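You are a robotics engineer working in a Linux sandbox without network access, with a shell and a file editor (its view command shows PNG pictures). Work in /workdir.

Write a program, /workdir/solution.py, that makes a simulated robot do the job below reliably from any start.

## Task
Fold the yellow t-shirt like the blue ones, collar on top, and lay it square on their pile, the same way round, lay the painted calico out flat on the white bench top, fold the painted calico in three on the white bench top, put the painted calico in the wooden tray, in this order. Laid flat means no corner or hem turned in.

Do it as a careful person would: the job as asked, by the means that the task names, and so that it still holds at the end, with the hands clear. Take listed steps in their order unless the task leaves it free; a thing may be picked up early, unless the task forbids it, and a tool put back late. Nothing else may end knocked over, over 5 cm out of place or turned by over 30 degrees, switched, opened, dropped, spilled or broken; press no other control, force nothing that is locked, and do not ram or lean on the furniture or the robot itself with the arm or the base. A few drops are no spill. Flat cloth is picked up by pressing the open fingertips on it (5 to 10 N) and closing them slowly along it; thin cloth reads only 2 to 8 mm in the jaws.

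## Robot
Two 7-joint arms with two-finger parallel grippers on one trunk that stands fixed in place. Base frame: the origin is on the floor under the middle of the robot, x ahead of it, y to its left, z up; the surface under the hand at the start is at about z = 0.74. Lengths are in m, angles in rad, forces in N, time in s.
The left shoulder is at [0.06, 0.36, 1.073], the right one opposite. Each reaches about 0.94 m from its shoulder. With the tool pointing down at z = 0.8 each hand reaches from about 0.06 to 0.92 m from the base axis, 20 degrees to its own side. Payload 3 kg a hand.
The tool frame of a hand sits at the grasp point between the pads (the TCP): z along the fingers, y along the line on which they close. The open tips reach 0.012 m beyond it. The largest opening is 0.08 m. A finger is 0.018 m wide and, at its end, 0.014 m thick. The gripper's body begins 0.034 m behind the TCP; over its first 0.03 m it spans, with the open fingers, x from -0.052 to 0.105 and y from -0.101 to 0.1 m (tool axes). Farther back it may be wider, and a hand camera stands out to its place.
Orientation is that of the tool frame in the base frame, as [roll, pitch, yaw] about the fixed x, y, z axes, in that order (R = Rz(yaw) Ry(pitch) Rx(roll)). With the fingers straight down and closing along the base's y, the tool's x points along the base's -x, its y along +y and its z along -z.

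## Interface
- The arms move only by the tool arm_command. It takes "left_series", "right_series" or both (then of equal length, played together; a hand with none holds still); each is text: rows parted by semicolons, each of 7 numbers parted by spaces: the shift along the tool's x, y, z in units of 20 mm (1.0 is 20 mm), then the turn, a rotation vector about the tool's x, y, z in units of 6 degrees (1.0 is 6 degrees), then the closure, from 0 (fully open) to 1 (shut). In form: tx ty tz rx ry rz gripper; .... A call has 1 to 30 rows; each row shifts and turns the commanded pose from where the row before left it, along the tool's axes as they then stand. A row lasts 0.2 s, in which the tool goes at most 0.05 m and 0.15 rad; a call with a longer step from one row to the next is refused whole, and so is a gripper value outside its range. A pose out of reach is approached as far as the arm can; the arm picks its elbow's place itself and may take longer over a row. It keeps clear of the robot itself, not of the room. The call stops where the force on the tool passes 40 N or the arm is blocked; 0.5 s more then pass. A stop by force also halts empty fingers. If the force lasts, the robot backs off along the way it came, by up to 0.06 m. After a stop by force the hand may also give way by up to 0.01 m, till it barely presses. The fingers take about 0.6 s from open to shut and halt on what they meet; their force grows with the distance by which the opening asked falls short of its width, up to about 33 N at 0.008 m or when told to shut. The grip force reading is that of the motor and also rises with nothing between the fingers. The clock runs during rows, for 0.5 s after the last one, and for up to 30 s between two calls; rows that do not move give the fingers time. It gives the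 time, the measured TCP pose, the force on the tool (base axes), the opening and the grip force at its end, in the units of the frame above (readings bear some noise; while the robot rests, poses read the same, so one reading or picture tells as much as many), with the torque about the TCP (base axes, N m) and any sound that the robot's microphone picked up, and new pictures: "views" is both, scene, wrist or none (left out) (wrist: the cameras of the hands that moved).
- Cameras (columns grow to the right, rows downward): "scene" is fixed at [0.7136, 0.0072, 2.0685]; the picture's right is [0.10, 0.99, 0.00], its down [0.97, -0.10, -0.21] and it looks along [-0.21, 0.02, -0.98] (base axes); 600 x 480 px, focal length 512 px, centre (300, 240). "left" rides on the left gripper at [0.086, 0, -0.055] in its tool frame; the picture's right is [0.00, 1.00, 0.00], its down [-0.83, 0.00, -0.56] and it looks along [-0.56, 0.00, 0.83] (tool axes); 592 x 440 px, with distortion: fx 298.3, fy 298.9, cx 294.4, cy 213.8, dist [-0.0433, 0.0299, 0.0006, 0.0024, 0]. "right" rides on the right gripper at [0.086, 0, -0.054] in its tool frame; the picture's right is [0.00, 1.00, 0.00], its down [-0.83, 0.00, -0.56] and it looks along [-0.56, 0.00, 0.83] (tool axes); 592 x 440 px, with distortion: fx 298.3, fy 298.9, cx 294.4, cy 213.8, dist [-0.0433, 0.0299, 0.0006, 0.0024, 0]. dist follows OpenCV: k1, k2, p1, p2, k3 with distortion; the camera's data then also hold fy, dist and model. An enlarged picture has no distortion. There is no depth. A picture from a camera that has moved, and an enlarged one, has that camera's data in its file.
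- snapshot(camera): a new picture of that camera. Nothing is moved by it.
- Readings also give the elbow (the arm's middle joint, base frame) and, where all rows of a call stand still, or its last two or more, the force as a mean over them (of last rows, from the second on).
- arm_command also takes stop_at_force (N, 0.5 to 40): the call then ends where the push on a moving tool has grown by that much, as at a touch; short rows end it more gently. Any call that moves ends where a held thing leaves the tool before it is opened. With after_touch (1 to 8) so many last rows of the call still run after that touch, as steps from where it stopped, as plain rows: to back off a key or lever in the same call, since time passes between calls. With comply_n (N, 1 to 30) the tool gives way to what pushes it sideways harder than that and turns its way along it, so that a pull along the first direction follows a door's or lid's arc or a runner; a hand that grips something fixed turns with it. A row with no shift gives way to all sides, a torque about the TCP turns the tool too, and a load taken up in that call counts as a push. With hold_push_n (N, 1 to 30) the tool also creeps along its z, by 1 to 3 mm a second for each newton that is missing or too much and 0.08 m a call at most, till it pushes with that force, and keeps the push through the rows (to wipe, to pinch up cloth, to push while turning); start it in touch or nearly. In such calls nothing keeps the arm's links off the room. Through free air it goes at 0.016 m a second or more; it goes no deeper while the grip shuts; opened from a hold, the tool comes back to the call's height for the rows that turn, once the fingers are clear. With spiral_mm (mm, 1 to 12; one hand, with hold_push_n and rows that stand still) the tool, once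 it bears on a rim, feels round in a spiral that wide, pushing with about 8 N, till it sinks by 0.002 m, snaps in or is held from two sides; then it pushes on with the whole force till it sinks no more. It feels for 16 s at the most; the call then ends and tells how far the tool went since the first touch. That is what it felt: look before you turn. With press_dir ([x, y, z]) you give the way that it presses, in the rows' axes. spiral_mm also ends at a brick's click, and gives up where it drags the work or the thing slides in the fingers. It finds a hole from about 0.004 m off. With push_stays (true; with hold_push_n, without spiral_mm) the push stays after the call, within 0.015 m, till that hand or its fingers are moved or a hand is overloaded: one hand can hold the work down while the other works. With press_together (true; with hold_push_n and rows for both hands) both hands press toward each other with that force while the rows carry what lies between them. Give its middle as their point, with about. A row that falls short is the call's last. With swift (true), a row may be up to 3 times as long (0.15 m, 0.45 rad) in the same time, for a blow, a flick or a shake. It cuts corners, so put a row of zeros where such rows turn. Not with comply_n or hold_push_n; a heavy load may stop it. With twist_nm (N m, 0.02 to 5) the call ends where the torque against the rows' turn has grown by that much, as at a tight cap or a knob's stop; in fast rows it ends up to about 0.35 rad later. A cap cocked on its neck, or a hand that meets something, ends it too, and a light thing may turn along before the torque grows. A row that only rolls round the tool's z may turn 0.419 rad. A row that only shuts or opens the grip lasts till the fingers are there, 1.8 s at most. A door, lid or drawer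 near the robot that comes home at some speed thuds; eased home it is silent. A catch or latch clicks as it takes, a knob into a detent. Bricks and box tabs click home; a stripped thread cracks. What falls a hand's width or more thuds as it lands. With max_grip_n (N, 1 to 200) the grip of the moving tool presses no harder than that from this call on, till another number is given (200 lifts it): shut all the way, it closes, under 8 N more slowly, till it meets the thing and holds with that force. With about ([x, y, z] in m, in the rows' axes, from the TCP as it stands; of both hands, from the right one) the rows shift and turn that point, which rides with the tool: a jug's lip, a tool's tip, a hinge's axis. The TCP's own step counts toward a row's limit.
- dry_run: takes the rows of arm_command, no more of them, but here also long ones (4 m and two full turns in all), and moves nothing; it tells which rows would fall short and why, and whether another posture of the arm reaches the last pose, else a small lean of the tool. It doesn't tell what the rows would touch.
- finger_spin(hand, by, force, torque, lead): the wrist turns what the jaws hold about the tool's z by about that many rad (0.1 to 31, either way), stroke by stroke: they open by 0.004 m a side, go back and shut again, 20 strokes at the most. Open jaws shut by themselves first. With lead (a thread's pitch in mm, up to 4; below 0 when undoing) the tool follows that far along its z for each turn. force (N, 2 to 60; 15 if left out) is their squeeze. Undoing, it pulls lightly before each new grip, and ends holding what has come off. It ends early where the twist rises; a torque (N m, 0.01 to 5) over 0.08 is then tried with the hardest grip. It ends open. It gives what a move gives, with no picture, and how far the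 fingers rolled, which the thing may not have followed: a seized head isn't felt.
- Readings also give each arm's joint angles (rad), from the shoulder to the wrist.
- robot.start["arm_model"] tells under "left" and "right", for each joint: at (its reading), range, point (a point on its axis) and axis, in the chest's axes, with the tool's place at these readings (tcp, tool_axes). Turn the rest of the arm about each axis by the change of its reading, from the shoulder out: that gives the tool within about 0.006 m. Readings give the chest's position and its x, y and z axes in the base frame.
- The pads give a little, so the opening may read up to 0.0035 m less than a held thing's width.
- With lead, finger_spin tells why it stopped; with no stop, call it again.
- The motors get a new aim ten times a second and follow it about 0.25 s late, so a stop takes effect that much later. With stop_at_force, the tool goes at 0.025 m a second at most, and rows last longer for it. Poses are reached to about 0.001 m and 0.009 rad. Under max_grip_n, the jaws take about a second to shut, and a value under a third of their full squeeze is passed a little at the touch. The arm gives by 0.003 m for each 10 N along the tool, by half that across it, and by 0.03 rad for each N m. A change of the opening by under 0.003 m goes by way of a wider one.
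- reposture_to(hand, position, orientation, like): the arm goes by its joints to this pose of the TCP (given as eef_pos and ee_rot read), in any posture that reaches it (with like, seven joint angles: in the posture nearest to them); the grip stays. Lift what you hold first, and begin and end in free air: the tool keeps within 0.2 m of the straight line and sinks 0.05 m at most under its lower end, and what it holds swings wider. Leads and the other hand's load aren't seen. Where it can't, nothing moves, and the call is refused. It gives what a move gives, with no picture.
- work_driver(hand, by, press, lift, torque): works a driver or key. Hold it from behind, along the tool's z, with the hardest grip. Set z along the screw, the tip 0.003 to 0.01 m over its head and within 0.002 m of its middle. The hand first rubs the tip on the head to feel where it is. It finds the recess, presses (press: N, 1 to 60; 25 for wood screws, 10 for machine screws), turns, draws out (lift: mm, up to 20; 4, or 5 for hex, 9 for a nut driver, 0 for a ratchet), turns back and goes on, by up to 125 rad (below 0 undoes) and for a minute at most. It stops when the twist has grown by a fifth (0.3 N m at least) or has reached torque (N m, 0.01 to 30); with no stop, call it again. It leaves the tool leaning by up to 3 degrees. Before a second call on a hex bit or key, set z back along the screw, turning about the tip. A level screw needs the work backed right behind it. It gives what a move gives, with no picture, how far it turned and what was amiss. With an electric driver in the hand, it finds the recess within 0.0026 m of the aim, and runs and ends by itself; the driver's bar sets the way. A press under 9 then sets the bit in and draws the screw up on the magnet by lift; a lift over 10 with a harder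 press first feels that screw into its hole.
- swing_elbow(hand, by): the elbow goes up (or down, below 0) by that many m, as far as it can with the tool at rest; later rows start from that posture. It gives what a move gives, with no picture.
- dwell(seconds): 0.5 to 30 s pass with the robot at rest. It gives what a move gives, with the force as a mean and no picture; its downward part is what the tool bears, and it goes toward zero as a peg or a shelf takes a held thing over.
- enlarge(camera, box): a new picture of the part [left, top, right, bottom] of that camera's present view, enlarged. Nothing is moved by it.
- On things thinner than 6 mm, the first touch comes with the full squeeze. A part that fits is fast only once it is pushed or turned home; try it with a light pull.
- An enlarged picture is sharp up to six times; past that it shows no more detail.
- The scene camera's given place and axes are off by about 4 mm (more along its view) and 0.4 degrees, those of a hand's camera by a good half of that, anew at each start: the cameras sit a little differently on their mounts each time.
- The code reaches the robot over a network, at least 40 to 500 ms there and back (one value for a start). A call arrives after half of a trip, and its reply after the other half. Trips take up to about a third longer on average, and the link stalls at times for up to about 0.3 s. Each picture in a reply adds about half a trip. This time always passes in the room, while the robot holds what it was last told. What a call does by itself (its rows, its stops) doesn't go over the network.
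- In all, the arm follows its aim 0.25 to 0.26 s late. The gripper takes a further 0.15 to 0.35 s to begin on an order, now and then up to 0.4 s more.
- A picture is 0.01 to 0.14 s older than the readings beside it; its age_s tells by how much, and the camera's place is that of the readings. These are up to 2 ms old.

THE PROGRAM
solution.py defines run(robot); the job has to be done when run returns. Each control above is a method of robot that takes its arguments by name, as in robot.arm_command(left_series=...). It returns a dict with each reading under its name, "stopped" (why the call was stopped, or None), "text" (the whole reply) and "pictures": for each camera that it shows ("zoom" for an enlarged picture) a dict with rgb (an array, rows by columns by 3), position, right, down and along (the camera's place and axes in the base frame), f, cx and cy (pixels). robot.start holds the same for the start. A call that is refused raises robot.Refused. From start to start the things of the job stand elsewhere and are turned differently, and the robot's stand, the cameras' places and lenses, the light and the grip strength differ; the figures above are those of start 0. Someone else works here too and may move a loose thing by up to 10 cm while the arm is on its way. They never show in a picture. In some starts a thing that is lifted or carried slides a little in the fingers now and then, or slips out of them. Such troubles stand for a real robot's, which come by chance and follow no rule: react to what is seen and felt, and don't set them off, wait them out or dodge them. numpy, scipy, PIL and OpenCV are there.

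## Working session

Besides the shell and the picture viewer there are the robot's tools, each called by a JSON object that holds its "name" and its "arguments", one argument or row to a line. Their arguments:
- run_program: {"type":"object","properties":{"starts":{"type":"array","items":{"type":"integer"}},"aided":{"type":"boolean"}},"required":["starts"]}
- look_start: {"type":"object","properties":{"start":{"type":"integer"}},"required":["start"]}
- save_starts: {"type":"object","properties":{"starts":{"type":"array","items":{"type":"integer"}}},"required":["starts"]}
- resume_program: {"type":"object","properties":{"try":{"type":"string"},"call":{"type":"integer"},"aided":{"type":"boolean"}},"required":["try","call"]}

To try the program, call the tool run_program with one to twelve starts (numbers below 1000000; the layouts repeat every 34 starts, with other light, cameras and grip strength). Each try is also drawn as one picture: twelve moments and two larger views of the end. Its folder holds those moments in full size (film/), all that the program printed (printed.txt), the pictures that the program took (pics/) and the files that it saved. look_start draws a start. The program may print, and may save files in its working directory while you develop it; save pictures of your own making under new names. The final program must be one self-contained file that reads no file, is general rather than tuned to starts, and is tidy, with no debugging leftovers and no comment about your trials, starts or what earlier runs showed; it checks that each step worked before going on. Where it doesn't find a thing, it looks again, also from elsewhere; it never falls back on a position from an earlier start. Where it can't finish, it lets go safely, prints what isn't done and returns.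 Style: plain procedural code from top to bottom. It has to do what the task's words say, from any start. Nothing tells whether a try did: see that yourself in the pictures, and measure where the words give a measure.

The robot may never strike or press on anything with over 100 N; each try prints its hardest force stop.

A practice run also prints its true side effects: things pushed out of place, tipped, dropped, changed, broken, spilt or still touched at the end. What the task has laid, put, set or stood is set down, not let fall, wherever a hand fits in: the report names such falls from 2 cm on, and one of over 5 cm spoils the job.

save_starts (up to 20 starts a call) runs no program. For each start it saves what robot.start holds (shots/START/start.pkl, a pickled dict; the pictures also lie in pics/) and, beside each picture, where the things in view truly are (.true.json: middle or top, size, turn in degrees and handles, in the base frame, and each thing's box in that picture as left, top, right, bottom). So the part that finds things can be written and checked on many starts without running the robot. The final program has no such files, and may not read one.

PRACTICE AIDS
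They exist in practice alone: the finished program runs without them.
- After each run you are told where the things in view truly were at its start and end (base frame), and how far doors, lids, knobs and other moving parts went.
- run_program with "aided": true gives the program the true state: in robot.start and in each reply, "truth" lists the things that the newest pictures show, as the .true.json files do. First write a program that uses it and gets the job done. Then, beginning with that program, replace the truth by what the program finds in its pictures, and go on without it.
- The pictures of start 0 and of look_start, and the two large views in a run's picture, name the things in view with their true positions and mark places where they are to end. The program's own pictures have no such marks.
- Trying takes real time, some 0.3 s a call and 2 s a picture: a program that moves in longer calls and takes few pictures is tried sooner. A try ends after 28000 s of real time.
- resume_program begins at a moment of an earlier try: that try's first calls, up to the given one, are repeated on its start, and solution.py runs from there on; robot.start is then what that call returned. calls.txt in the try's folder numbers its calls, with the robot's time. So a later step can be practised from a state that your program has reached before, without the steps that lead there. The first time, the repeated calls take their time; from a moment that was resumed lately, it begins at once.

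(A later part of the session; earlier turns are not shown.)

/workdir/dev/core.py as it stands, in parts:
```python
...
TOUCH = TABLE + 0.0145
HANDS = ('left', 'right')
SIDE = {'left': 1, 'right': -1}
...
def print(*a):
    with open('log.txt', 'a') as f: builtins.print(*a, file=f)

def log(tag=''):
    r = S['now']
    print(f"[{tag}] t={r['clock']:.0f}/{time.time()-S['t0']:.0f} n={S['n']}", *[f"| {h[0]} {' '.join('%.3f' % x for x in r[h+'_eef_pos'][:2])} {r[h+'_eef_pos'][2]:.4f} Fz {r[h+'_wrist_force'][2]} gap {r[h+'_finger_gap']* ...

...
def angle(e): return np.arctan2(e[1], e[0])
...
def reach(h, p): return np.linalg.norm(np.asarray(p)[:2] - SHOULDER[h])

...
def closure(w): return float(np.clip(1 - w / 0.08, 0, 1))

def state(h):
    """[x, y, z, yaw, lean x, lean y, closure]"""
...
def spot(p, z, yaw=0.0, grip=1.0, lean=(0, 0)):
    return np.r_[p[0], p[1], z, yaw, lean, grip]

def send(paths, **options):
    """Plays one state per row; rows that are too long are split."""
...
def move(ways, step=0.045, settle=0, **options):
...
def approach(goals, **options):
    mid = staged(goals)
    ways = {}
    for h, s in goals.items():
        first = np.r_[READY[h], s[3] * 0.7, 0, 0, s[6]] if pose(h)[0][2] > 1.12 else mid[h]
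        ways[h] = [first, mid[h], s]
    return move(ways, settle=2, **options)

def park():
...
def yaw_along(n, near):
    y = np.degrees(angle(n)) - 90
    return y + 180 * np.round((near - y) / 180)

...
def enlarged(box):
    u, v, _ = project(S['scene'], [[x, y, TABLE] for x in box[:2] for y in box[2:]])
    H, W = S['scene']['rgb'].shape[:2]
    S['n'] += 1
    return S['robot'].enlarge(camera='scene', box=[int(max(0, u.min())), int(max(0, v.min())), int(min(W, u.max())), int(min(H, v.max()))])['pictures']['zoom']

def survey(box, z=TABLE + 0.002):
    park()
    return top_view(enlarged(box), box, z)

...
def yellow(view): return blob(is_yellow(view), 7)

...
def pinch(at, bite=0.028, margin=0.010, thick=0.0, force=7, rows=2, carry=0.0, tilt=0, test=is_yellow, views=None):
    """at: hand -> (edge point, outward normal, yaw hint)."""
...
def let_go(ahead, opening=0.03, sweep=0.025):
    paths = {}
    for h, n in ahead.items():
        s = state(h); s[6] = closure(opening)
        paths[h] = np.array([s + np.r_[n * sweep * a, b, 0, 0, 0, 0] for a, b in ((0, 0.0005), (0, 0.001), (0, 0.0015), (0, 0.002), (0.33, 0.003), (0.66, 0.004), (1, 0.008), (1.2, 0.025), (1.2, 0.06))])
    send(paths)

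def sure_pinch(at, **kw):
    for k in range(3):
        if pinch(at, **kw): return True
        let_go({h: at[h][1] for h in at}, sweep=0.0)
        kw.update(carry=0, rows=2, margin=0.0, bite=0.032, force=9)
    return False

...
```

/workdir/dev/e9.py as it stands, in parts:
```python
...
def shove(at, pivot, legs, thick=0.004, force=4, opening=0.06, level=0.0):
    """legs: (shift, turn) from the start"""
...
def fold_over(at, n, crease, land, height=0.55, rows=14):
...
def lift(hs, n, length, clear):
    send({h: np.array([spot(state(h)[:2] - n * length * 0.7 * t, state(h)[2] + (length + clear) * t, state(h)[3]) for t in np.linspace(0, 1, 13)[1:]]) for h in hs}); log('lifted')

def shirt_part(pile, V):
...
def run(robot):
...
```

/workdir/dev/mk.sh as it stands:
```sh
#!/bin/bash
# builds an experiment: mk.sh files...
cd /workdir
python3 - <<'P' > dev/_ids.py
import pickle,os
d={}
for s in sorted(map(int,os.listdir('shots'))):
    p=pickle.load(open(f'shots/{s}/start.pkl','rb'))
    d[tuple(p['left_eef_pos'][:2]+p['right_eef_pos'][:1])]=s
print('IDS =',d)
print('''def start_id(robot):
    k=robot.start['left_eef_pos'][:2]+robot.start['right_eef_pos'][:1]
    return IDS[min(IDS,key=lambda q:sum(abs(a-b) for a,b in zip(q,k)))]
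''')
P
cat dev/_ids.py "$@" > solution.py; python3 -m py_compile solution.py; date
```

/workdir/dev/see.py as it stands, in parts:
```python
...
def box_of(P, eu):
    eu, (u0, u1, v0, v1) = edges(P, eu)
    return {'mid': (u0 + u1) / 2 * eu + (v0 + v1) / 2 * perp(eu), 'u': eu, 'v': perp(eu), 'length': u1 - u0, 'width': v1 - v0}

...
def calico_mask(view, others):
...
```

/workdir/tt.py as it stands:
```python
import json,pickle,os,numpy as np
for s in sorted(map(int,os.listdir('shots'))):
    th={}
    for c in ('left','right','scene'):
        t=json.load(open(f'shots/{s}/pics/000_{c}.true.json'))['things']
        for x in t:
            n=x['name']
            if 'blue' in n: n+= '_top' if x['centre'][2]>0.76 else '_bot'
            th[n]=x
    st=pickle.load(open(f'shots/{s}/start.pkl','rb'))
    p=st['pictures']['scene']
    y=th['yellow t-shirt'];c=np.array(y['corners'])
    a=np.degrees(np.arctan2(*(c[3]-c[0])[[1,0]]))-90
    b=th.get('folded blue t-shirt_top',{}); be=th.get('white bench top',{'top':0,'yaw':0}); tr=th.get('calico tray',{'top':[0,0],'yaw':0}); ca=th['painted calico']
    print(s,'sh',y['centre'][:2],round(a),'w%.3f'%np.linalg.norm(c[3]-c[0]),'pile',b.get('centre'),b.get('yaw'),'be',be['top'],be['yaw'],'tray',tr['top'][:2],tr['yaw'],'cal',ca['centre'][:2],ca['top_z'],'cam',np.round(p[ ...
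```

```bash
cd /workdir; cat dev/see.py; cat dev/e9.py
```

```text
BENCH = (0.17, 1.0, -0.72, 0.84)

def tinted(view):
    plain = view['ok'] & (np.abs(view['warm']) < 0.06) & (np.abs(view['red']) < 0.1)
    level = np.percentile(view['light'][plain], 75) if plain.sum() > 20 else np.median(view['light'])
    return view['red'], view['warm'], view['light'] - level

def is_teal(view):
    red, warm, light = tinted(view)
    return view['ok'] & (red < -0.22) & (warm < -0.08)

def is_wood(view):
    red, warm, light = tinted(view)
    return view['ok'] & (red > 0.13) & (warm > 0.22) & (red > 0.42 * warm) & (light > -1.6)

def is_calico(view):
    red, warm, light = tinted(view)
    return view['ok'] & ((np.abs(warm) > 0.075) | (np.abs(red) > 0.2)) & (light > -0.95)

def hull(mask, opening):
    m = cv2.morphologyEx(mask.astype('u1'), cv2.MORPH_OPEN, np.ones((opening, opening)))
    count, labels, stats, _ = cv2.connectedComponentsWithStats(m)
    out = np.zeros_like(m)
    if count > 1:
        part = labels == 1 + np.argmax(stats[1:, cv2.CC_STAT_AREA])
        cv2.fillConvexPoly(out, cv2.convexHull(cv2.findNonZero(part.astype('u1'))), 1)
    return out > 0

def box_of(P, eu):
    eu, (u0, u1, v0, v1) = edges(P, eu)
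    return {'mid': (u0 + u1) / 2 * eu + (v0 + v1) / 2 * perp(eu), 'u': eu, 'v': perp(eu), 'length': u1 - u0, 'width': v1 - v0}

def long_axis(P, near):
    (_, _), (a, b), turn = cv2.minAreaRect(P.astype('f4'))
    e = unit(np.radians(turn + (90 if b > a else 0)))
    return e if e @ near >= 0 else -e

def solid(pic, box, test, top, opening):
    """The footprint of an upright block: what its outlines at its foot and at its top share."""
    views = [top_view(pic, box, z) for z in (TABLE + 0.004, top)]
    return views[0]['xy'][np.all([hull(test(v), opening) for v in views], axis=0)]

def inside(xy, thing, margin):
    d = xy - thing['mid']
    return (np.abs(d @ thing['u']) < thing['length'] / 2 + margin) & (np.abs(d @ thing['v']) < thing['width'] / 2 + margin)

def calico_mask(view, others):
    mask = is_calico(view)
    for thing in others:
        mask &= ~inside(view['xy'], thing, 0.008)
    mask = cv2.morphologyEx(mask.astype('u1'), cv2.MORPH_OPEN, np.ones((3, 3)))
    red, warm, light = tinted(view)
    cream = (warm > 0.09) & (warm < 0.26) & (light > -0.45) & (np.abs(red) < 0.12)
    closed = cv2.morphologyEx(mask, cv2.MORPH_CLOSE, np.ones((5, 5)))
    best, most = np.zeros_like(mask), 0
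    for outline in cv2.findContours(closed, cv2.RETR_EXTERNAL, cv2.CHAIN_APPROX_NONE)[0]:
        if cv2.contourArea(outline) > 4000:
            part = cv2.drawContours(np.zeros_like(mask), [outline], -1, 1, -1)
            if cream[part > 0].sum() > most:
                best, most = part, cream[part > 0].sum()
    return blob(best, 9)
X = np.array([1.0, 0.0]); Y = np.array([0.0, 1.0])
def turned(p, degrees):
    e = unit(np.radians(degrees))
    return p[0] * e + p[1] * perp(e)

def shove(at, pivot, legs, thick=0.004, force=4, opening=0.06, level=0.0):
    """legs: (shift, turn) from the start"""
    marks = np.array([[0, 0, 0]] + [np.r_[s, t] for s, t in legs], float)
    far = max(np.linalg.norm(p - pivot) for p, _ in at.values())
    steps = []
    for a, b in zip(marks, marks[1:]):
        n = int(np.ceil(max((np.linalg.norm((b - a)[:2]) + far * np.radians(abs(b - a)[2])) / 0.018, abs(b - a)[2] / 7.5, 2)))
        steps += [a + (b - a) * k / n for k in range(1, n + 1)]
    goals = {h: spot(p, TOUCH + level + thick + 0.04, y, closure(opening)) for h, (p, y) in at.items()}
    approach(goals)
    move({h: [s - np.r_[0, 0, 0.038, 0, 0, 0, 0]] for h, s in goals.items()}, step=0.02)
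    paths = {}
    for h, (p, y) in at.items():
        s = state(h)
        paths[h] = np.array([s] * (6 + int(thick / 0.003)) + [np.r_[pivot + m[:2] + turned(p - pivot, m[2]), s[2], y + m[2], s[4:]] for m in steps])
    send(paths, hold_push_n=force); log('shoved')

def fold_over(at, n, crease, land, height=0.55, rows=14):
    paths, ahead = {}, {}
    for h in at:
        s = state(h); d = s[:2] @ n - crease - 0.016
        ahead[h] = at[h][1] - 2 * (at[h][1] @ n) * n
        y1 = yaw_along(ahead[h], s[3])
        paths[h] = np.array([spot(s[:2] - n * (d - 0.003) * (1 - np.cos(t)), s[2] + 0.002 + (TOUCH + land - s[2]) * t / np.pi + height * d * np.sin(t), s[3] + (y1 - s[3]) * (1 - np.cos(t)) / 2) for t in np.linspace(0, np.pi, rows + 1)[1:]])
    send(paths); log('folded')
    let_go(ahead)

def lift(hs, n, length, clear):
    send({h: np.array([spot(state(h)[:2] - n * length * 0.7 * t, state(h)[2] + (length + clear) * t, state(h)[3]) for t in np.linspace(0, 1, 13)[1:]]) for h in hs}); log('lifted')

def shirt_part(pile, V):
    box = (0.19, 0.88, -0.28, 0.56)
    def look(b=box, z=TABLE + 0.002):
        v = survey(b, z); return v['xy'][yellow(v)]
    def body(P, eu):
        u = P @ eu
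        eu, (u0, _, v0, v1) = edges(P[u < u.min() + 0.22], eu)
        print('frame', np.round([np.degrees(angle(eu)), u0, v0, v1, v1 - v0 - 0.1665], 3))
        return eu, perp(eu), u0, v0 + 0.1665
    near = max(0.31, pile['mid'][0] - 0.115)
    P = look(); eu = X
    W = lambda a, b: (u0 + a) * eu + (c + b) * ev
    eu, ev, u0, c = body(P, eu)
    over = reach('right', W(0.022, 0.16)) - 0.79
    if over > 0:
        shove({'right': (W(0.07, 0.0), 0), 'left': (W(0.37, 0.0), 0)}, W(0.37, 0), [(0 * X, np.degrees((over + 0.005) / 0.35))])
        P = look(); eu, ev, u0, c = body(P, eu)
    for s in (1, -1):
        ns = -0.53 * eu + 0.85 * s * ev
        at = {'right': (W(0.022, s * 0.1665), s * ev, 0), 'left': (W(0.318, s * 0.248), ns, 0)}
        sure_pinch(at)
        fold_over(at, s * ev, s * c + 0.087, 0.0065)
        P = look(); eu, ev, u0, c = body(P, eu)
        if s == 1:
            shove({'right': (W(0.09, -0.02), 0), 'left': (W(0.37, -0.06), 0)}, W(0.33, 0), [(0.06 * Y + (near - W(0, 0)[0]) * X, -np.degrees(angle(eu)))])
            P = look(); eu, ev, u0, c = body(P, eu)
    def measure(name, P):
        b = box_of(P, X); print(name, np.round([*b['mid'], np.degrees(angle(b['u'])), b['length'], np.ptp(P @ b['u']), b['width'], np.ptp(P @ b['v'])], 3)); return b
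    b = measure('strip', P)
    lane = max(0.04, pile['mid'][1] + 0.26)
    if abs(b['mid'][1] - lane) > 0.06:
        shove({'right': (b['mid'] - 0.14 * b['u'], 0), 'left': (b['mid'] + 0.14 * b['u'], 0)}, b['mid'], [((lane - b['mid'][1]) * Y, -np.degrees(angle(b['u'])))], thick=0.006)
        P = look(); b = measure('strip', P)
    ends = lambda b, s: {h: (b['mid'] + s * b['u'] * b['length'] / 2 + SIDE[h] * 0.068 * b['v'], s * b['u'], -90 * SIDE[h]) for h in HANDS}
    at = ends(b, -1)
    sure_pinch(at, thick=0.004)
    fold_over(at, -b['u'], 0.226 - (P @ b['u']).max(), 0.016, 0.6, 18)
    b = measure('packet', look())
    shove({'right': (b['mid'], -45)}, b['mid'], [(np.array([0.52, lane]) - b['mid'], 184 - np.degrees(angle(b['u'])))], thick=0.012, opening=0.08)
    b = measure('spun', look())
    at = ends(b, 1)
    sure_pinch(at, thick=0.012, bite=V['bite'], views='wrist')
    lift(HANDS, b['u'], 0.21, 0.06)
    pc, pu, pv = pile['mid'] + (0.003 + V['beyond']) * pile['u'], pile['u'], pile['v']
    def over(h, a, z):
        p = pc + a * pu + SIDE[h] * 0.068 * pv
        lean = (0, -np.interp(reach(h, pc + 0.12 * pu), [0.7, 0.88], [8, 25])) if h == 'left' else (-np.interp(reach(h, p), [0.19, 0.32], [30, 0]), 0)
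        return spot(p, z, yaw_along(pu, -90 * SIDE[h]), 1, lean)
    move({h: [over(h, 0.125, 1.02)] for h in HANDS}, step=0.03, settle=3, views='scene'); log('over')
    end = 0.808 + np.interp(-over('right', -0.088, 1)[4], [10, 30], [0, 0.008])
    send({h: np.array([over(h, 0.125 - 0.213 * t, end + (0.995 - end) * (1 - t ** V['pw'])) for t in np.linspace(0, 1, 18)]) for h in HANDS}, views='wrist'); log('draped')
    paths = {}
    for h in HANDS:
        s = state(h); s[6] = closure(V['open'])
        out = np.r_[0.6 * pu * (h == 'right') * (-s[4] / 30), 1, 0, 0, 0, 0]
        paths[h] = np.array([s] * 4 + [s + out * z + np.r_[-pu * V['sweep'] * min(1, z / 0.01), 0, 0, 0, 0, 0] for z in (0.004, 0.008, 0.02, 0.05, 0.09)])
    send(paths); log('released')
    pbox = (pile['mid'][0] - 0.19, pile['mid'][0] + 0.22, pile['mid'][1] - 0.19, pile['mid'][1] + 0.19)
    print('pile', np.round([*pile['mid'], np.degrees(angle(pu))], 3))
    b = measure('laid', look(pbox, 0.79))
    shove({'right': (b['mid'], 0)}, b['mid'], [(pile['mid'] - b['mid'], np.degrees(angle(pu) - angle(b['u'])))], thick=0.014, level=0.042, opening=0.08, force=3)
    b = measure('squared', look(pbox, 0.79))

def calico_part(pile, tray, V):
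    v = survey((0.19, 0.88, -0.28, 0.56)); P = v['xy'][yellow(v)]
    sure_pinch({'left': (P.mean(0) + 0.02 * Y + 0.03 * X, Y, 0)}, test=None)
    move({'left': [spot(P.mean(0) + 0.06 * Y, 1.08), spot((0.80, tray['mid'][1]), 1.08, 0, 1, (15, 0)), spot((0.80, tray['mid'][1]), 0.80, 0, 1, (15, 0)), spot((0.80, tray['mid'][1]), 0.81, 0, 0, (15, 0))]}, settle=3)
    heap = {'mid': np.array([0.85, tray['mid'][1] + 0.05]), 'u': X, 'v': Y, 'length': 0.3, 'width': 0.3}
    def look(name, box=(0.22, 0.92, -0.30, 0.56), e=Y):
        v = survey(box); m = calico_mask(v, [pile, tray, heap]); P = v['xy'][m]
        b = box_of(P, e)
        b['corner'] = {(i, j): P[np.argmax(P @ (i * b['u'] + j * b['v']))] for i in (1, -1) for j in (1, -1)}
        print(name, np.round([*b['mid'], np.degrees(angle(b['u'])), b['length'], np.ptp(P @ b['u']), b['width'], np.ptp(P @ b['v'])], 3), len(P)); return b
    b = look('calico', (0.4, 1.0, -0.72, 0.1))
    goal = np.array([max(0.34, pile['mid'][0] - 0.09) + 0.133, max(0.05, pile['mid'][1] + 0.095 + 0.24)])
    p = b['mid'] + V['first'][0] * b['length'] * b['u'] + V['first'][1] * b['v']
    dy = min(goal[1] - b['mid'][1], -0.36 + np.sqrt(0.79 ** 2 - (p[0] - 0.06) ** 2) - p[1])
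    shove({'right': (p, 0)}, p, [(dy * Y, 90 - np.degrees(angle(b['u'])))], thick=0.0 if b['length'] > 0.4 else 0.01)
    b = look('pulled', (0.3, 1.0, -0.5, 0.4))
    def bring(b, hands, turn=0):
        d = goal - b['mid']; t = 90 - np.degrees(angle(b['u']))
        at = {'left': (b['mid'], 0)} if hands == 1 else {h: (b['mid'] + SIDE[h] * max(0.115, 0.36 * b['length']) * b['u'] + 0.05 * b['v'], -90 * SIDE[h]) for h in HANDS}
        shove(at, b['mid'], [(d[1] * Y, t), (d, t + turn)], thick=0.0 if b['length'] > 0.4 else 0.006)
    if V['how'] == 'spin':
        goal = np.array([goal[0] + 0.08, goal[1]])
        bring(b, 1, -90); b = look('brought', e=X)
    else:
        bring(b, V['hands']); b = look('brought')
    def stretch(pairs):
        nonlocal b
        for l, r in pairs:
            ps = {h: b['corner'][k] - 0.03 * k[0] * b['u'] - (0.045 * k[1] * b['v']) if k[1] else (b['corner'][k[0], 1] + b['corner'][k[0], -1]) / 2 - 0.03 * k[0] * b['u'] for h, k in (('left', l), ('right', r))}
            full = np.hypot(0.417 - 0.06, (0.267 - 0.09) * (l[1] != r[1]))
            d = ps['left'] - ps['right']; e = d / np.linalg.norm(d); more = (full + 0.012 - np.linalg.norm(d)) / 2
            goals = {h: spot(ps[h], TOUCH + 0.045, yaw_along(b['v'], -90 * SIDE[h]), closure(0.03)) for h in HANDS}
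            approach(goals); move({h: [s - np.r_[0, 0, 0.04, 0, 0, 0, 0]] for h, s in goals.items()}, step=0.02)
            send({h: np.array([state(h)] * 7 + [state(h) + np.r_[SIDE[h] * e * more * t, 0, 0, 0, 0, 0] for t in np.linspace(0, 1, 9)]) for h in HANDS}, hold_push_n=4); log('stretched')
            b = look('stretched')
    if V['how'] == 'sides': stretch([((1, 1), (-1, 1)), ((1, -1), (-1, -1))])
    if V['how'] == 'middle': stretch([((1, 0), (-1, 0)), ((1, -1), (-1, 1))])
    test = is_calico
    if V['how'] == 'lift':
        at = {h: (b['corner'][SIDE[h], 1] - 0.025 * SIDE[h] * b['u'], b['v'], -90 * SIDE[h]) for h in HANDS}
        sure_pinch(at, test=test, views='wrist')
        tops = {h: spot(goal + 0.15 * X + SIDE[h] * 0.184 * Y, 1.02, -90 * SIDE[h]) for h in HANDS}
        move({h: [np.r_[state(h)[:2] + 0.1 * X, 1.02, state(h)[3:]], tops[h]] for h in HANDS}, step=0.025, settle=3, views='scene'); log('hung')
        send({h: np.array([spot(goal + (0.15 - 0.265 * t) * X + SIDE[h] * 0.184 * Y, 0.758 + 0.24 * (1 - t ** 1.2), -90 * SIDE[h]) for t in np.linspace(0, 1, 18)]) for h in HANDS})
        let_go({h: -X for h in HANDS}); b = look('draped')
    for s, width in ((1, 0.137), (-1, None)):
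        along = V['how'] == 'spin'
        at = {}
        for j in (1, -1):
            h = ('left' if j == 1 else 'right') if along else ('right' if j == 1 else 'left')
            at[h] = (b['corner'][s, j] - j * 0.017 * b['v'], s * b['u'], -90 * SIDE[h] if along else 0)
        print('apart', np.linalg.norm(at['left'][0] - at['right'][0]))
        if np.linalg.norm(at['left'][0] - at['right'][0]) < 0.215: return
        sure_pinch(at, test=test, views='wrist', **V['pinch'])
        fold_over(at, s * b['u'], s * b['mid'] @ b['u'] + b['length'] / 2 - (width or b['length'] / 2 - 0.002), 0.004)
        b = look('flap', e=X if along else Y)
    n = -b['u'] if along else b['v']
    if along: n = b['v']
    sure_pinch({'left': (b['mid'] + n * b['width'] / 2, n, 0 if along else -90)}, test=test, thick=0.003, views='wrist', **V['pinch'])
    tu = tray['u']; ty = yaw_along(tu, 90 if along else -90); L = 0.25
    def over(a, z, lean):
        p = tray['mid'] + a * tu
        return spot(p, z, ty, 1, (lean - np.interp(reach('left', p), [0.19, 0.30], [25, 0])) * tu)
    lift(['left'], n, L, 0.05)
    move({'left': [over(0.135, 1.05, 35)]}, step=0.03, settle=3, views='both'); log('over')
    send({'left': np.array([over(0.135 - 0.25 * t, 0.765 + 0.245 * (1 - t ** V['pw']), 35 * max(0, 1 - 2 * t)) for t in np.linspace(0, 1, 20)])}, views='wrist'); log('in tray')
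    let_go({'left': -tu}, sweep=0.012)
    park(); enlarged((tray['mid'][0] - 0.22, tray['mid'][0] + 0.22, tray['mid'][1] - 0.18, tray['mid'][1] + 0.18))

SH = lambda **k: dict(dict(bite=0.034, beyond=0.0, pw=1.4, open=0.04, sweep=0.0), **k)
CA = lambda **k: dict(dict(first=(0.38, 0.04), hands=2, how='flat', pinch={}, pw=1.2), **k)
VARS = {0: SH(), 13: SH(beyond=0.05, sweep=0.015), 19: SH(bite=0.028, pw=1.1, sweep=0.015), 7: SH(open=0.06), 20: SH(pw=1.1, bite=0.040), 28: SH(sweep=0.02, open=0.03),
        4: CA(), 18: CA(first=(0, 0), hands=1, pinch=dict(bite=0.022, margin=0.008)), 33: CA(first=(0.25, 0.08), how='spin'),
        1: CA(how='sides', pw=1.5), 2: CA(how='middle', first=(0, 0), hands=1), 25: CA(how='lift')}
def run(robot):
    init(robot)
    V = VARS[start_id(robot)]; print(V)
    move({h: [spot((0.45, 0.22 * SIDE[h]), 1.08, 0, 0)] for h in HANDS}, settle=2, views='wrist')
    S['hp'] = [hand_picture(h) for h in HANDS]
    park()
    box = (0.19, 0.88, -0.28, 0.56)
    pic = enlarged(box)
    for p in S['hp'] + [pic]: balance(p, (0.33, 0.85, -0.25, 0.45))
    print(S['white'])
    calibrate(pic, S['hp'], box)
    pic = robot.snapshot(camera='scene')['pictures']['scene']
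    pile = box_of(solid(pic, BENCH, is_teal, 0.778, 7), X)
    P = solid(pic, BENCH, is_wood, 0.765, 15); tray = box_of(P, long_axis(P, X))
    if 'how' in V: calico_part(pile, tray, V)
    else: shirt_part(pile, V)
    log('end')
```

```bash
cd /workdir; python3 tt.py | head -45; cat dev/lg.sh; cat dev/rc.py; ls runs | tail -15; ls runs/012_* | head -30
```

```text
0 sh [0.478, 0.02] 0 w0.333 pile [0.354, -0.372, 0.771] -93.0 be [0.547, 0.0, 0.74] -90.0 tray [0.384, 0.477] -3.0 cal [0.676, -0.444] 0.748 cam [0.71 0.01 2.07] 512
1 sh [0.587, 0.088] 74 w0.357 pile [0.453, -0.261, 0.771] -87.0 be [0.647, 0.05, 0.74] -90.0 tray [0.517, 0.475] 0.0 cal [0.722, -0.366] 0.783 cam [ 0.86 -0.44  2.33] 576
2 sh [0.528, 0.02] 0 w0.333 pile [0.397, -0.367, 0.771] -89.0 be [0.597, 0.0, 0.74] -90.0 tray [0.732, 0.457] 2.0 cal [0.672, -0.416] 0.783 cam [ 0.68 -0.07  2.07] 475
3 sh [0.528, 0.12] 0 w0.333 pile [0.405, -0.263, 0.771] -89.0 be [0.597, 0.1, 0.74] -90.0 tray [0.599, 0.537] -6.0 cal [0.703, -0.319] 0.75 cam [0.64 0.03 2.07] 501
4 sh [0.512, 0.134] 0 w0.333 pile [0.404, -0.272, 0.771] -86.0 be [0.597, 0.1, 0.74] -90.0 tray [0.467, 0.525] 0.0 cal [0.712, -0.326] 0.744 cam [ 0.53 -0.23  2.03] 398
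5 sh [0.516, 0.088] -1 w0.333 pile [0.405, -0.328, 0.771] -88.0 be [0.597, 0.05, 0.74] -90.0 tray [0.467, 0.475] 0.0 cal [0.699, -0.347] 0.748 cam [0.8  0.31 2.02] 424
6 sh [0.478, 0.12] 0 w0.333 pile [0.353, -0.278, 0.771] -92.0 be [0.547, 0.1, 0.74] -90.0 tray [0.425, 0.549] -165.0 cal [0.686, -0.32] 0.748 cam [0.65 0.08 2.07] 479
7 sh [0.578, 0.24] -1 w0.333 pile [0.451, -0.167, 0.771] -91.0 be [0.647, 0.2, 0.74] -90.0 tray [0.517, 0.625] 0.0 cal [0.752, -0.198] 0.749 cam [ 0.81 -0.19  2.01] 480
8 sh [0.588, 0.147] 0 w0.333 pile [0.46, -0.263, 0.771] -86.0 be [0.647, 0.1, 0.74] -90.0 tray [0.517, 0.525] 0.0 cal [0.767, -0.295] 0.748 cam [ 0.68 -0.04  2.07] 332
9 sh [0.578, 0.12] 0 w0.333 pile [0.453, -0.275, 0.771] -91.0 be [0.647, 0.1, 0.74] -90.0 tray [0.599, 0.573] -173.0 cal [0.759, -0.322] 0.75 cam [ 0.76 -0.26  2.01] 438
10 sh [0.578, 0.17] 0 w0.333 pile [0.455, -0.232, 0.771] -89.0 be [0.647, 0.15, 0.74] -90.0 tray [0.596, 0.597] 7.0 cal [0.751, -0.248] 0.748 cam [ 0.79 -0.21  2.02] 465
11 sh [0.566, 0.044] 1 w0.333 pile [0.449, -0.383, 0.771] -90.0 be [0.647, 0.0, 0.74] -90.0 tray [0.517, 0.425] 0.0 cal [0.754, -0.382] 0.75 cam [ 0.8  -0.28  2.03] 456
12 sh [0.478, 0.12] 0 w0.333 pile [0.359, -0.242, 0.771] -89.0 be [0.547, 0.1, 0.74] -90.0 tray [0.51, 0.552] -168.0 cal [0.664, -0.326] 0.748 cam [ 0.66 -0.14  2.05] 466
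13 sh [0.478, 0.02] 0 w0.333 pile [0.35, -0.357, 0.771] -89.0 be [0.547, 0.0, 0.74] -90.0 tray [0, 0] 0 cal [0.652, -0.435] 0.748 cam [ 0.72 -0.36  2.01] 443
14 sh [0.528, 0.07] 0 w0.333 pile [0.402, -0.289, 0.771] -93.0 be [0.597, 0.05, 0.74] -90.0 tray [0.602, 0.513] -180.0 cal [0.689, -0.356] 0.749 cam [ 0.79 -0.24  2.02] 493
15 sh [0.578, 0.17] 0 w0.333 pile [0.455, -0.213, 0.771] -89.0 be [0.647, 0.15, 0.74] -90.0 tray [0.691, 0.604] -1.0 cal [0.762, -0.272] 0.748 cam [ 0.83 -0.16  2.03] 509
16 sh [0.578, 0.22] 0 w0.333 pile [0.451, -0.187, 0.771] -88.0 be [0.647, 0.2, 0.74] -90.0 tray [0.511, 0.655] 172.0 cal [0.744, -0.213] 0.75 cam [0.74 0.51 2.05] 343
17 sh [0.578, 0.12] 0 w0.333 pile [0.453, -0.295, 0.771] -90.0 be [0.647, 0.1, 0.74] -90.0 tray [0.521, 0.565] -172.0 cal [0.75, -0.325] 0.748 cam [ 0.8  -0.09  2.05] 472
18 sh [0.458, 0.136] 3 w0.332 pile [0.357, -0.261, 0.771] -89.0 be [0.547, 0.1, 0.74] -90.0 tray [0.417, 0.525] 0.0 cal [0.694, -0.327] 0.743 cam [0.76 0.23 2.05] 532
19 sh [0.528, 0.07] 0 w0.333 pile [0.402, -0.321, 0.771] -89.0 be [0.597, 0.05, 0.74] -90.0 tray [0.494, 0.529] 2.0 cal [0.724, -0.364] 0.749 cam [ 0.63 -0.24  2.03] 408
20 sh [0.443, 0.133] 1 w0.333 pile [0.353, -0.249, 0.771] -85.0 be [0.547, 0.1, 0.74] -90.0 tray [0.417, 0.525] 0.0 cal [0.65, -0.325] 0.748 cam [0.74 0.2  2.06] 465
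21 sh [0.528, 0.12] 0 w0.333 pile [0.395, -0.279, 0.771] -88.0 be [0.597, 0.1, 0.74] -90.0 tray [0.49, 0.539] -4.0 cal [0.697, -0.305] 0.75 cam [ 0.74 -0.01  2.06] 471
22 sh [0.581, 0.032] -1 w0.333 pile [0.401, -0.366, 0.771] -92.0 be [0.597, 0.0, 0.74] -90.0 tray [0.467, 0.425] 0.0 cal [0.702, -0.435] 0.748 cam [ 0.73 -0.34  2.02] 439
23 sh [0.478, 0.07] 0 w0.333 pile [0.355, -0.3, 0.771] -85.0 be [0.547, 0.05, 0.74] -90.0 tray [0.474, 0.455] -177.0 cal [0.657, -0.379] 0.748 cam [ 0.59 -0.13  2.06] 441
24 sh [0.528, 0.07] 0 w0.333 pile [0.409, -0.319, 0.771] -88.0 be [0.597, 0.05, 0.74] -90.0 tray [0.551, 0.478] -167.0 cal [0.704, -0.391] 0.747 cam [ 0.83 -0.3   1.99] 482
25 sh [0.561, 0.028] 0 w0.333 pile [0.448, -0.338, 0.771] -90.0 be [0.647, 0.0, 0.74] -90.0 tray [0.517, 0.425] 0.0 cal [0.722, -0.416] 0.783 cam [ 0.79 -0.25  2.04] 455
26 sh [0.528, 0.07] 0 w0.333 pile [0.405, -0.313, 0.771] -89.0 be [0.597, 0.05, 0.74] -90.0 tray [0.485, 0.492] 18.0 cal [0.697, -0.376] 0.749 cam [ 0.62 -0.04  2.07] 430
27 sh [0.521, 0.085] 1 w0.332 pile [0.405, -0.313, 0.771] -89.0 be [0.597, 0.05, 0.74] -90.0 tray [0.467, 0.475] 0.0 cal [0.716, -0.336] 0.747 cam [ 0.82 -0.04  2.05] 469
28 sh [0.586, 0.185] 0 w0.333 pile [0.452, -0.241, 0.771] -91.0 be [0.647, 0.15, 0.74] -90.0 tray [0.517, 0.575] 0.0 cal [0.738, -0.236] 0.749 cam [0.49 0.12 2.08] 532
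29 sh [0.552, 0.193] -1 w0.333 pile [0.452, -0.219, 0.771] -87.0 be [0.647, 0.15, 0.74] -90.0 tray [0.517, 0.575] 0.0 cal [0.742, -0.236] 0.748 cam [0.56 0.27 2.08] 467
30 sh [0.621, 0.186] 0 w0.333 pile [0.455, -0.213, 0.771] -89.0 be [0.647, 0.15, 0.74] -90.0 tray [0.517, 0.575] 0.0 cal [0.773, -0.247] 0.749 cam [ 0.84 -0.16  2.02] 487
31 sh [0.578, 0.07] 0 w0.333 pile [0.45, -0.356, 0.771] -89.0 be [0.647, 0.05, 0.74] -90.0 tray [0.542, 0.486] 14.0 cal [0.78, -0.37] 0.748 cam [ 0.61 -0.08  2.06] 410
32 sh [0.562, 0.145] 1 w0.333 pile [0.459, -0.234, 0.771] -91.0 be [0.647, 0.1, 0.74] -90.0 tray [0.517, 0.525] 0.0 cal [0.753, -0.316] 0.744 cam [0.78 0.08 2.07] 494
33 sh [0.561, 0.131] -1 w0.333 pile [0.455, -0.263, 0.771] -89.0 be [0.647, 0.1, 0.74] -90.0 tray [0.517, 0.525] 0.0 cal [0.766, -0.333] 0.743 cam [0.57 0.18 2.07] 409
34 sh [0.478, 0.02] 0 w0.333 pile [0.354, -0.372, 0.771] -93.0 be [0.547, 0.0, 0.74] -90.0 tray [0.384, 0.477] -3.0 cal [0.676, -0.444] 0.748 cam [ 0.72 -0.04  2.07] 483
35 sh [0.587, 0.088] 74 w0.357 pile [0.453, -0.261, 0.771] -87.0 be [0.647, 0.05, 0.74] -90.0 tray [0.517, 0.475] 0.0 cal [0.722, -0.366] 0.783 cam [ 0.49 -0.24  2.03] 383
36 sh [0.528, 0.02] 0 w0.333 pile [0.397, -0.367, 0.771] -89.0 be [0.597, 0.0, 0.74] -90.0 tray [0.732, 0.457] 2.0 cal [0.672, -0.416] 0.783 cam [ 0.76 -0.38  2.  ] 484
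69 sh [0.587, 0.088] 74 w0.357 pile [0.453, -0.261, 0.771] -87.0 be [0.647, 0.05, 0.74] -90.0 tray [0.517, 0.475] 0.0 cal [0.722, -0.366] 0.783 cam [0.77 0.01 2.07] 475
70 sh [0.528, 0.02] 0 w0.333 pile [0.397, -0.367, 0.771] -89.0 be [0.597, 0.0, 0.74] -90.0 tray [0.732, 0.457] 2.0 cal [0.672, -0.416] 0.783 cam [ 0.69 -0.33  2.03] 456
104 sh [0.528, 0.02] 0 w0.333 pile [0.397, -0.367, 0.771] -89.0 be [0.597, 0.0, 0.74] -90.0 tray [0.732, 0.457] 2.0 cal [0.672, -0.416] 0.783 cam [ 0.79 -0.19  2.04] 478
#!/bin/bash
r=$1; shift
for s in "$@"; do echo "=== $s"; cut -c1-150 /workdir/runs/${r}_start$s/log.txt | grep -v 'POSTURE\|shoved\|^{\|edge shift [a-z]* -\?0.00[0-5]' | sed 's/t=[0-9]*\/[0-9]* n=[0-9]* //; s/ Fz \([-0-9.]*\) gap/ F\1 g/g'; done
# rectified crops centred on what each zoom picture shows: rc.py out cols halfx halfy z res files
import sys,numpy as np,cv2
sys.path.insert(0,'/workdir/dev')
from rect import load,rect
out,cols,hx,hy,z,res=sys.argv[1],int(sys.argv[2]),*map(float,sys.argv[3:7]); ims=[]
for f in sys.argv[7:]:
    p=load(f); H,W=p['rgb'].shape[:2]
    d=p['along']+p['right']*(W/2-p['cx'])/p['f']+p['down']*(H/2-p['cy'])/p['f']; c=p['position']+d*(0.74-p['position'][2])/d[2]
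    im=rect(p,c[0]-hx,c[0]+hx,c[1]-hy,c[1]+hy,z,res)[:int(2*hx/res)-1,:int(2*hy/res)-1].copy()
    cv2.putText(im,f.split('/')[1][4:]+' '+f.split('/')[-1][:3],(30,25),0,0.5,(255,0,0)); ims.append(im)
while len(ims)%cols: ims.append(ims[0]*0)
cv2.imwrite(out,np.vstack([np.hstack(ims[i:i+cols]) for i in range(0,len(ims),cols)])[:,:,::-1])
011_start24
011_start26
011_start34
012_start0
012_start1
012_start13
012_start18
012_start19
012_start2
012_start20
012_start25
012_start28
012_start33
012_start4
012_start7
runs/012_start0:
calls.txt
film
film.png
log.txt
pics
printed.txt
solution.py

runs/012_start1:
calls.txt
film
film.png
log.txt
pics
printed.txt
solution.py

runs/012_start13:
calls.txt
film
film.png
log.txt
pics
printed.txt
solution.py

runs/012_start18:
calls.txt
film
```

```bash
cd /workdir; cat dev/mock.py; cat dev/rect.py; cat dev/mont.py; nproc
```

```text
import sys,pickle,numpy as np,traceback,os
sys.path.insert(0,'/workdir/dev')
from rect import load
from scipy.spatial.transform import Rotation as Ro
class Mock:
    class Refused(Exception): pass
    def __init__(s,start,pics):
        s.start=pickle.load(open(f'/workdir/shots/{start}/start.pkl','rb')); s.r=dict(s.start); s.R=f'/workdir/runs/007_start{pics}/pics/'
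        s.yaw={'left':0,'right':0}; s.rows=0
    def reply(s,**p): return dict(s.r,stopped=None,text='',pictures=p)
    def arm_command(s,views=None,**k):
        n=0
        for h in ('left','right'):
            if h+'_series' not in k: continue
            rows=np.array([[float(x) for x in r.split()] for r in k[h+'_series'].split(';')]); assert np.isfinite(rows).all() and len(rows)<=30
            n=len(rows)
            p=np.array(s.r[h+'_eef_pos']); R=Ro.from_euler('xyz',s.r[h+'_ee_rot']).as_matrix()
            for r in rows:
                assert np.linalg.norm(r[:3])*.02<=.05 and np.linalg.norm(r[3:6])*6<=8.59,(h,r)
                p=p+R@r[:3]*.02; R=R@Ro.from_rotvec(np.radians(r[3:6]*6)).as_matrix(); s.yaw[h]-=np.radians(r[5]*6)
            s.r[h+'_eef_pos']=list(p); s.r[h+'_ee_rot']=list(Ro.from_matrix(R).as_euler('xyz'))
            s.r[h+'_finger_gap']=max(0.003,0.08*(1-rows[-1,6])); s.r[h+'_joint angles']=[0]*6+[s.yaw[h]*(1 if h=='left' else -1)]
        s.r['clock']+=n*.2+.7
        return s.reply(left=load(s.R+'005_left.png'),right=load(s.R+'005_right.png'),scene=load(s.R+'001_scene.png'))
    def enlarge(s,camera,box):
        assert box[2]>box[0] and box[3]>box[1]
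        return s.reply(zoom=load(s.R+'001_scene.png'))
    def snapshot(s,camera): return s.reply(**{camera:load(s.R+{'scene':'001_scene.png','left':'005_left.png','right':'005_right.png'}[camera])})
    def dwell(s,seconds): return s.reply()
    def reposture_to(s,**k): return s.reply()
if __name__=='__main__':
    os.makedirs('/tmp/mock',exist_ok=True); os.chdir('/tmp/mock')
    for a in sys.argv[1:]:
        st,pc=(a.split(':')*2)[:2]
        if os.path.exists('log.txt'): os.remove('log.txt')
        g={}; exec(compile(open('/workdir/solution.py').read().replace('v = survey(box); m = calico','v = survey(BENCH); v["ok"]&=~yellow(v); m = calico'),'solution.py','exec'),g)
        m=Mock(st,pc)
        try: g['run'](m); print(a,'ok',round(m.r['clock']))
        except Exception: traceback.print_exc()
import sys,json,numpy as np,cv2
sys.path.insert(0,'/workdir/dev')
from lib0 import project
def load(f):
    p=json.load(open(f[:-4]+'.json')); p['rgb']=cv2.imread(f)[:,:,::-1].copy()
    for k in ('position','right','down','along'): p[k]=np.array(p[k])
    return p
def rect(p,x0,x1,y0,y1,z=0.743,res=0.001,grid=True):
    X,Y=np.meshgrid(np.arange(x1,x0,-res),np.arange(y1,y0,-res),indexing='ij')
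    u,v,d=project(p,np.stack([X,Y,np.full_like(X,z)],-1))
    u[d<0.01]=-9
    im=cv2.remap(p['rgb'],(u-0.5).astype('f4'),(v-0.5).astype('f4'),cv2.INTER_LINEAR)
    if grid:
        o=im.copy()
        for x in np.arange(np.ceil(x0*20)/20,x1,0.05):
            r=int(round((x1-x)/res)); cv2.line(o,(0,r),(9999,r),(0,0,255),1); cv2.putText(im,f'{x:.2f}',(0,r),0,0.35,(255,0,0))
        for y in np.arange(np.ceil(y0*20)/20,y1,0.05):
            c=int(round((y1-y)/res)); cv2.line(o,(c,0),(c,9999),(0,0,255),1); cv2.putText(im,f'{y:.2f}',(c,10),0,0.35,(255,0,0))
        im=cv2.addWeighted(im,0.8,o,0.2,0)
    return im
if __name__=='__main__':
    out=sys.argv[1]; cols=int(sys.argv[2]); box=[float(a) for a in sys.argv[3].split(',')]; ims=[]
    for f in sys.argv[4:]:
        im=rect(load(f),*box); cv2.putText(im,f.split('/')[1]+' '+f.split('/')[-1],(30,25),0,0.45,(255,0,0)); ims.append(im)
    while len(ims)%cols: ims.append(ims[0]*0)
    cv2.imwrite(out,np.vstack([np.hstack(ims[i:i+cols]) for i in range(0,len(ims),cols)])[:,:,::-1])
import sys,glob
from PIL import Image, ImageDraw
out=sys.argv[1]; cols=int(sys.argv[2]); w=int(sys.argv[3]); fs=sys.argv[4:]
ims=[Image.open(f).convert('RGB') for f in fs]
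h=max(int(i.height*w/i.width) for i in ims)
M=Image.new('RGB',(cols*w,h*((len(ims)+cols-1)//cols)))
for k,(i,f) in enumerate(zip(ims,fs)):
    j=i.resize((w,int(i.height*w/i.width)),Image.LANCZOS); ImageDraw.Draw(j).text((3,3),f.split('/')[1][:14]+' '+f.split('/')[-1],fill=(255,0,0)); M.paste(j,((k%cols)*w,(k//cols)*h))
M.save(out)
2
```

```bash
cd /workdir; python3 - <<'P'
s=open('dev/e9.py').read()
head=s[:s.index('def shirt_part')]
body='''
def calico_part(pile, tray, V):
    v = survey((0.19, 0.88, -0.28, 0.56)); P = v['xy'][yellow(v)]
    sure_pinch({'left': (P.mean(0) + 0.02 * Y + 0.03 * X, Y, 0)}, test=None)
    hy = min(tray['mid'][1] + 0.04, 0.58)
    move({'left': [spot(P.mean(0) + 0.06 * Y, 1.08), spot((0.82, hy), 1.08, 0, 1, (15, 0)), spot((0.82, hy), 0.80, 0, 1, (15, 0)), spot((0.82, hy), 0.81, 0, 0, (15, 0))]}, settle=3)
    heap = {'mid': np.array([0.86, hy + 0.05]), 'u': X, 'v': Y, 'length': 0.3, 'width': 0.3}
    def look(name, box=(0.22, 0.80, -0.26, 0.50), e=Y):
        v = survey(box); m = calico_mask(v, [pile, tray, heap]); P = v['xy'][m]
        b = box_of(P, e)
        b['corner'] = {(i, j): P[np.argmax(P @ (i * b['u'] + j * b['v']))] for i in (1, -1) for j in (1, -1)}
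        print(name, np.round([*b['mid'], np.degrees(angle(b['u'])), b['length'], np.ptp(P @ b['u']), b['width'], np.ptp(P @ b['v'])], 3), len(P)); return b
    b = look('calico', (0.4, 1.0, -0.72, 0.1))
    goal = np.array([max(0.34, pile['mid'][0] - 0.09) + 0.133, max(0.05, pile['mid'][1] + 0.095 + 0.23)])
    p = b['mid'] + 0.38 * b['length'] * b['u'] + 0.04 * b['v']
    dy = min(goal[1] - b['mid'][1], -0.36 + np.sqrt(0.79 ** 2 - (p[0] - 0.06) ** 2) - p[1])
    shove({'right': (p, 0)}, p, [(dy * Y, 90 - np.degrees(angle(b['u'])))], thick=0.0 if b['length'] > 0.4 else 0.01)
    b = look('pulled', (0.3, 1.0, -0.5, 0.4))
    d = goal - b['mid']; t = 90 - np.degrees(angle(b['u']))
    shove({h: (b['mid'] + SIDE[h] * max(0.115, 0.36 * b['length']) * b['u'] + 0.05 * b['v'], -90 * SIDE[h]) for h in HANDS}, b['mid'], [(d[1] * Y, t), (d, t)], thick=0.0 if b['length'] > 0.4 else 0.006)
    b = look('brought')
    if V['stretch']:
        for j in (1, -1):
            ps = {h: b['corner'][SIDE[h], j] - 0.03 * SIDE[h] * b['u'] - 0.045 * j * b['v'] for h in HANDS}
            d = ps['left'] - ps['right']; e = d / np.linalg.norm(d); more = (0.417 - 0.06 + 0.012 - np.linalg.norm(d)) / 2
            goals = {h: spot(ps[h], TOUCH + 0.045, yaw_along(b['v'], -90 * SIDE[h]), closure(0.03)) for h in HANDS}
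            approach(goals); move({h: [s - np.r_[0, 0, 0.04, 0, 0, 0, 0]] for h, s in goals.items()}, step=0.02)
            send({h: np.array([state(h)] * 7 + [state(h) + np.r_[SIDE[h] * e * more * t, 0, 0, 0, 0, 0] for t in np.linspace(0, 1, 9)]) for h in HANDS}, hold_push_n=4); log('stretched')
            b = look('stretched')
    half = max(0.116, b['width'] / 2 - 0.017)
    if 'w' in V:
        w, L = V['w'], b['length']
        at = {h: (b['mid'] - L / 6 * b['u'] - SIDE[h] * half * b['v'], -b['u'], 0) for h in HANDS}
        for k in range(2):
            if pinch(at, bite=w / 2, margin=w / 2, rows=V['rows'], force=V['force'], test=None, views='wrist'): break
            let_go({h: -b['u'] for h in HANDS}, sweep=0)
        d = L / 3 - w / 2 - 0.003; u = b['u']
        send({h: np.array([spot(state(h)[:2] + u * d * (1 - np.cos(t)), state(h)[2] + 0.002 + 0.006 * t / np.pi + V['height'] * d * np.sin(t), state(h)[3]) for t in np.linspace(0, np.pi, 19)[1:]]) for h in HANDS}, views='wrist'); log('zed')
        let_go({h: u for h in HANDS}, opening=V['open'], sweep=V['sweep'])
        b = look('folded', e=X)
    else:
        for s, width in ((1, 0.137), (-1, None)):
            at = {h: (b['mid'] + s * b['length'] / 2 * b['u'] - SIDE[h] * half * b['v'], s * b['u'], 0) for h in HANDS}
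            sure_pinch(at, test=is_calico, views='wrist', **V['pinch'])
            fold_over(at, s * b['u'], s * b['mid'] @ b['u'] + b['length'] / 2 - (width or b['length'] / 2 - 0.002), 0.004)
            b = look('flap', e=Y if s == 1 else X)
    n = -b['u']
    sure_pinch({'left': (b['mid'] + n * b['length'] / 2, n, -90)}, test=is_calico, thick=0.003, views='wrist', **V['take'])
    tu = tray['u']; ty = yaw_along(tu, -90); L = 0.25
    def over(a, z, lean):
        p = tray['mid'] + a * tu
        return spot(p, z, ty, 1, (lean - np.interp(reach('left', p), [0.19, 0.30], [25, 0])) * tu)
    lift(['left'], n, L, 0.05)
    move({'left': [over(0.135, 1.05, 35)]}, step=0.03, settle=3, views='both'); log('over')
    send({'left': np.array([over(0.135 - 0.245 * t, 0.765 + 0.245 * (1 - t ** V['pw']), 35 * max(0, 1 - 2 * t)) for t in np.linspace(0, 1, 20)])}, views='wrist'); log('in tray')
    let_go({'left': -tu}, sweep=0.015)
    park(); enlarged((tray['mid'][0] - 0.22, tray['mid'][0] + 0.22, tray['mid'][1] - 0.18, tray['mid'][1] + 0.18))

T = [dict(bite=0.035, margin=0.010, rows=5), dict(bite=0.05, margin=-0.012, rows=7), dict(bite=0.028, margin=0.010, rows=2), dict(bite=0.045, margin=0.0, rows=7)]
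Z = lambda t, **k: dict(dict(w=0.05, rows=8, force=7, height=0.55, open=0.03, sweep=0.025, stretch=False, pw=1.2, take=T[t]), **k)
LE = lambda t, **k: dict(pinch=k, stretch=False, pw=1.3, take=T[t])
VARS = {4: Z(0), 5: Z(1, w=0.03, rows=5), 6: Z(2, w=0.07, rows=10, sweep=0.035), 8: Z(3, rows=3, force=5, height=0.8),
        11: Z(0, w=0.04, force=10, height=0.4, pw=1.5), 18: Z(3, w=0.04, height=0.7, sweep=0.035, open=0.045, pw=1.0),
        1: Z(1, stretch=True), 25: Z(2, w=0.04, stretch=True),
        20: LE(0, bite=0.04, margin=0.010, rows=8), 22: LE(1, bite=0.05, margin=-0.012, rows=8),
        27: LE(2, bite=0.04, margin=0.010, rows=8, tilt=4), 33: LE(3, bite=0.036, margin=-0.005, rows=6)}
'''
tail=s[s.index('def run(robot):'):].replace("""    if 'how' in V: calico_part(pile, tray, V)
    else: shirt_part(pile, V)
""","    calico_part(pile, tray, V)\n")
open('dev/e10.py','w').write(head+body+tail)
P
bash dev/mk.sh dev/core.py dev/see.py dev/e10.py; python3 dev/mock.py 4 20:4 1:1 2>&1 | tail; ls runs | grep 007
```

```text
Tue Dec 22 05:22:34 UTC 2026
4 ok 123
20:4 ok 146
1:1 ok 162
007_start1
007_start16
007_start18
007_start2
007_start20
007_start26
007_start28
007_start33
007_start4
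007_start5
007_start7
007_start8
```

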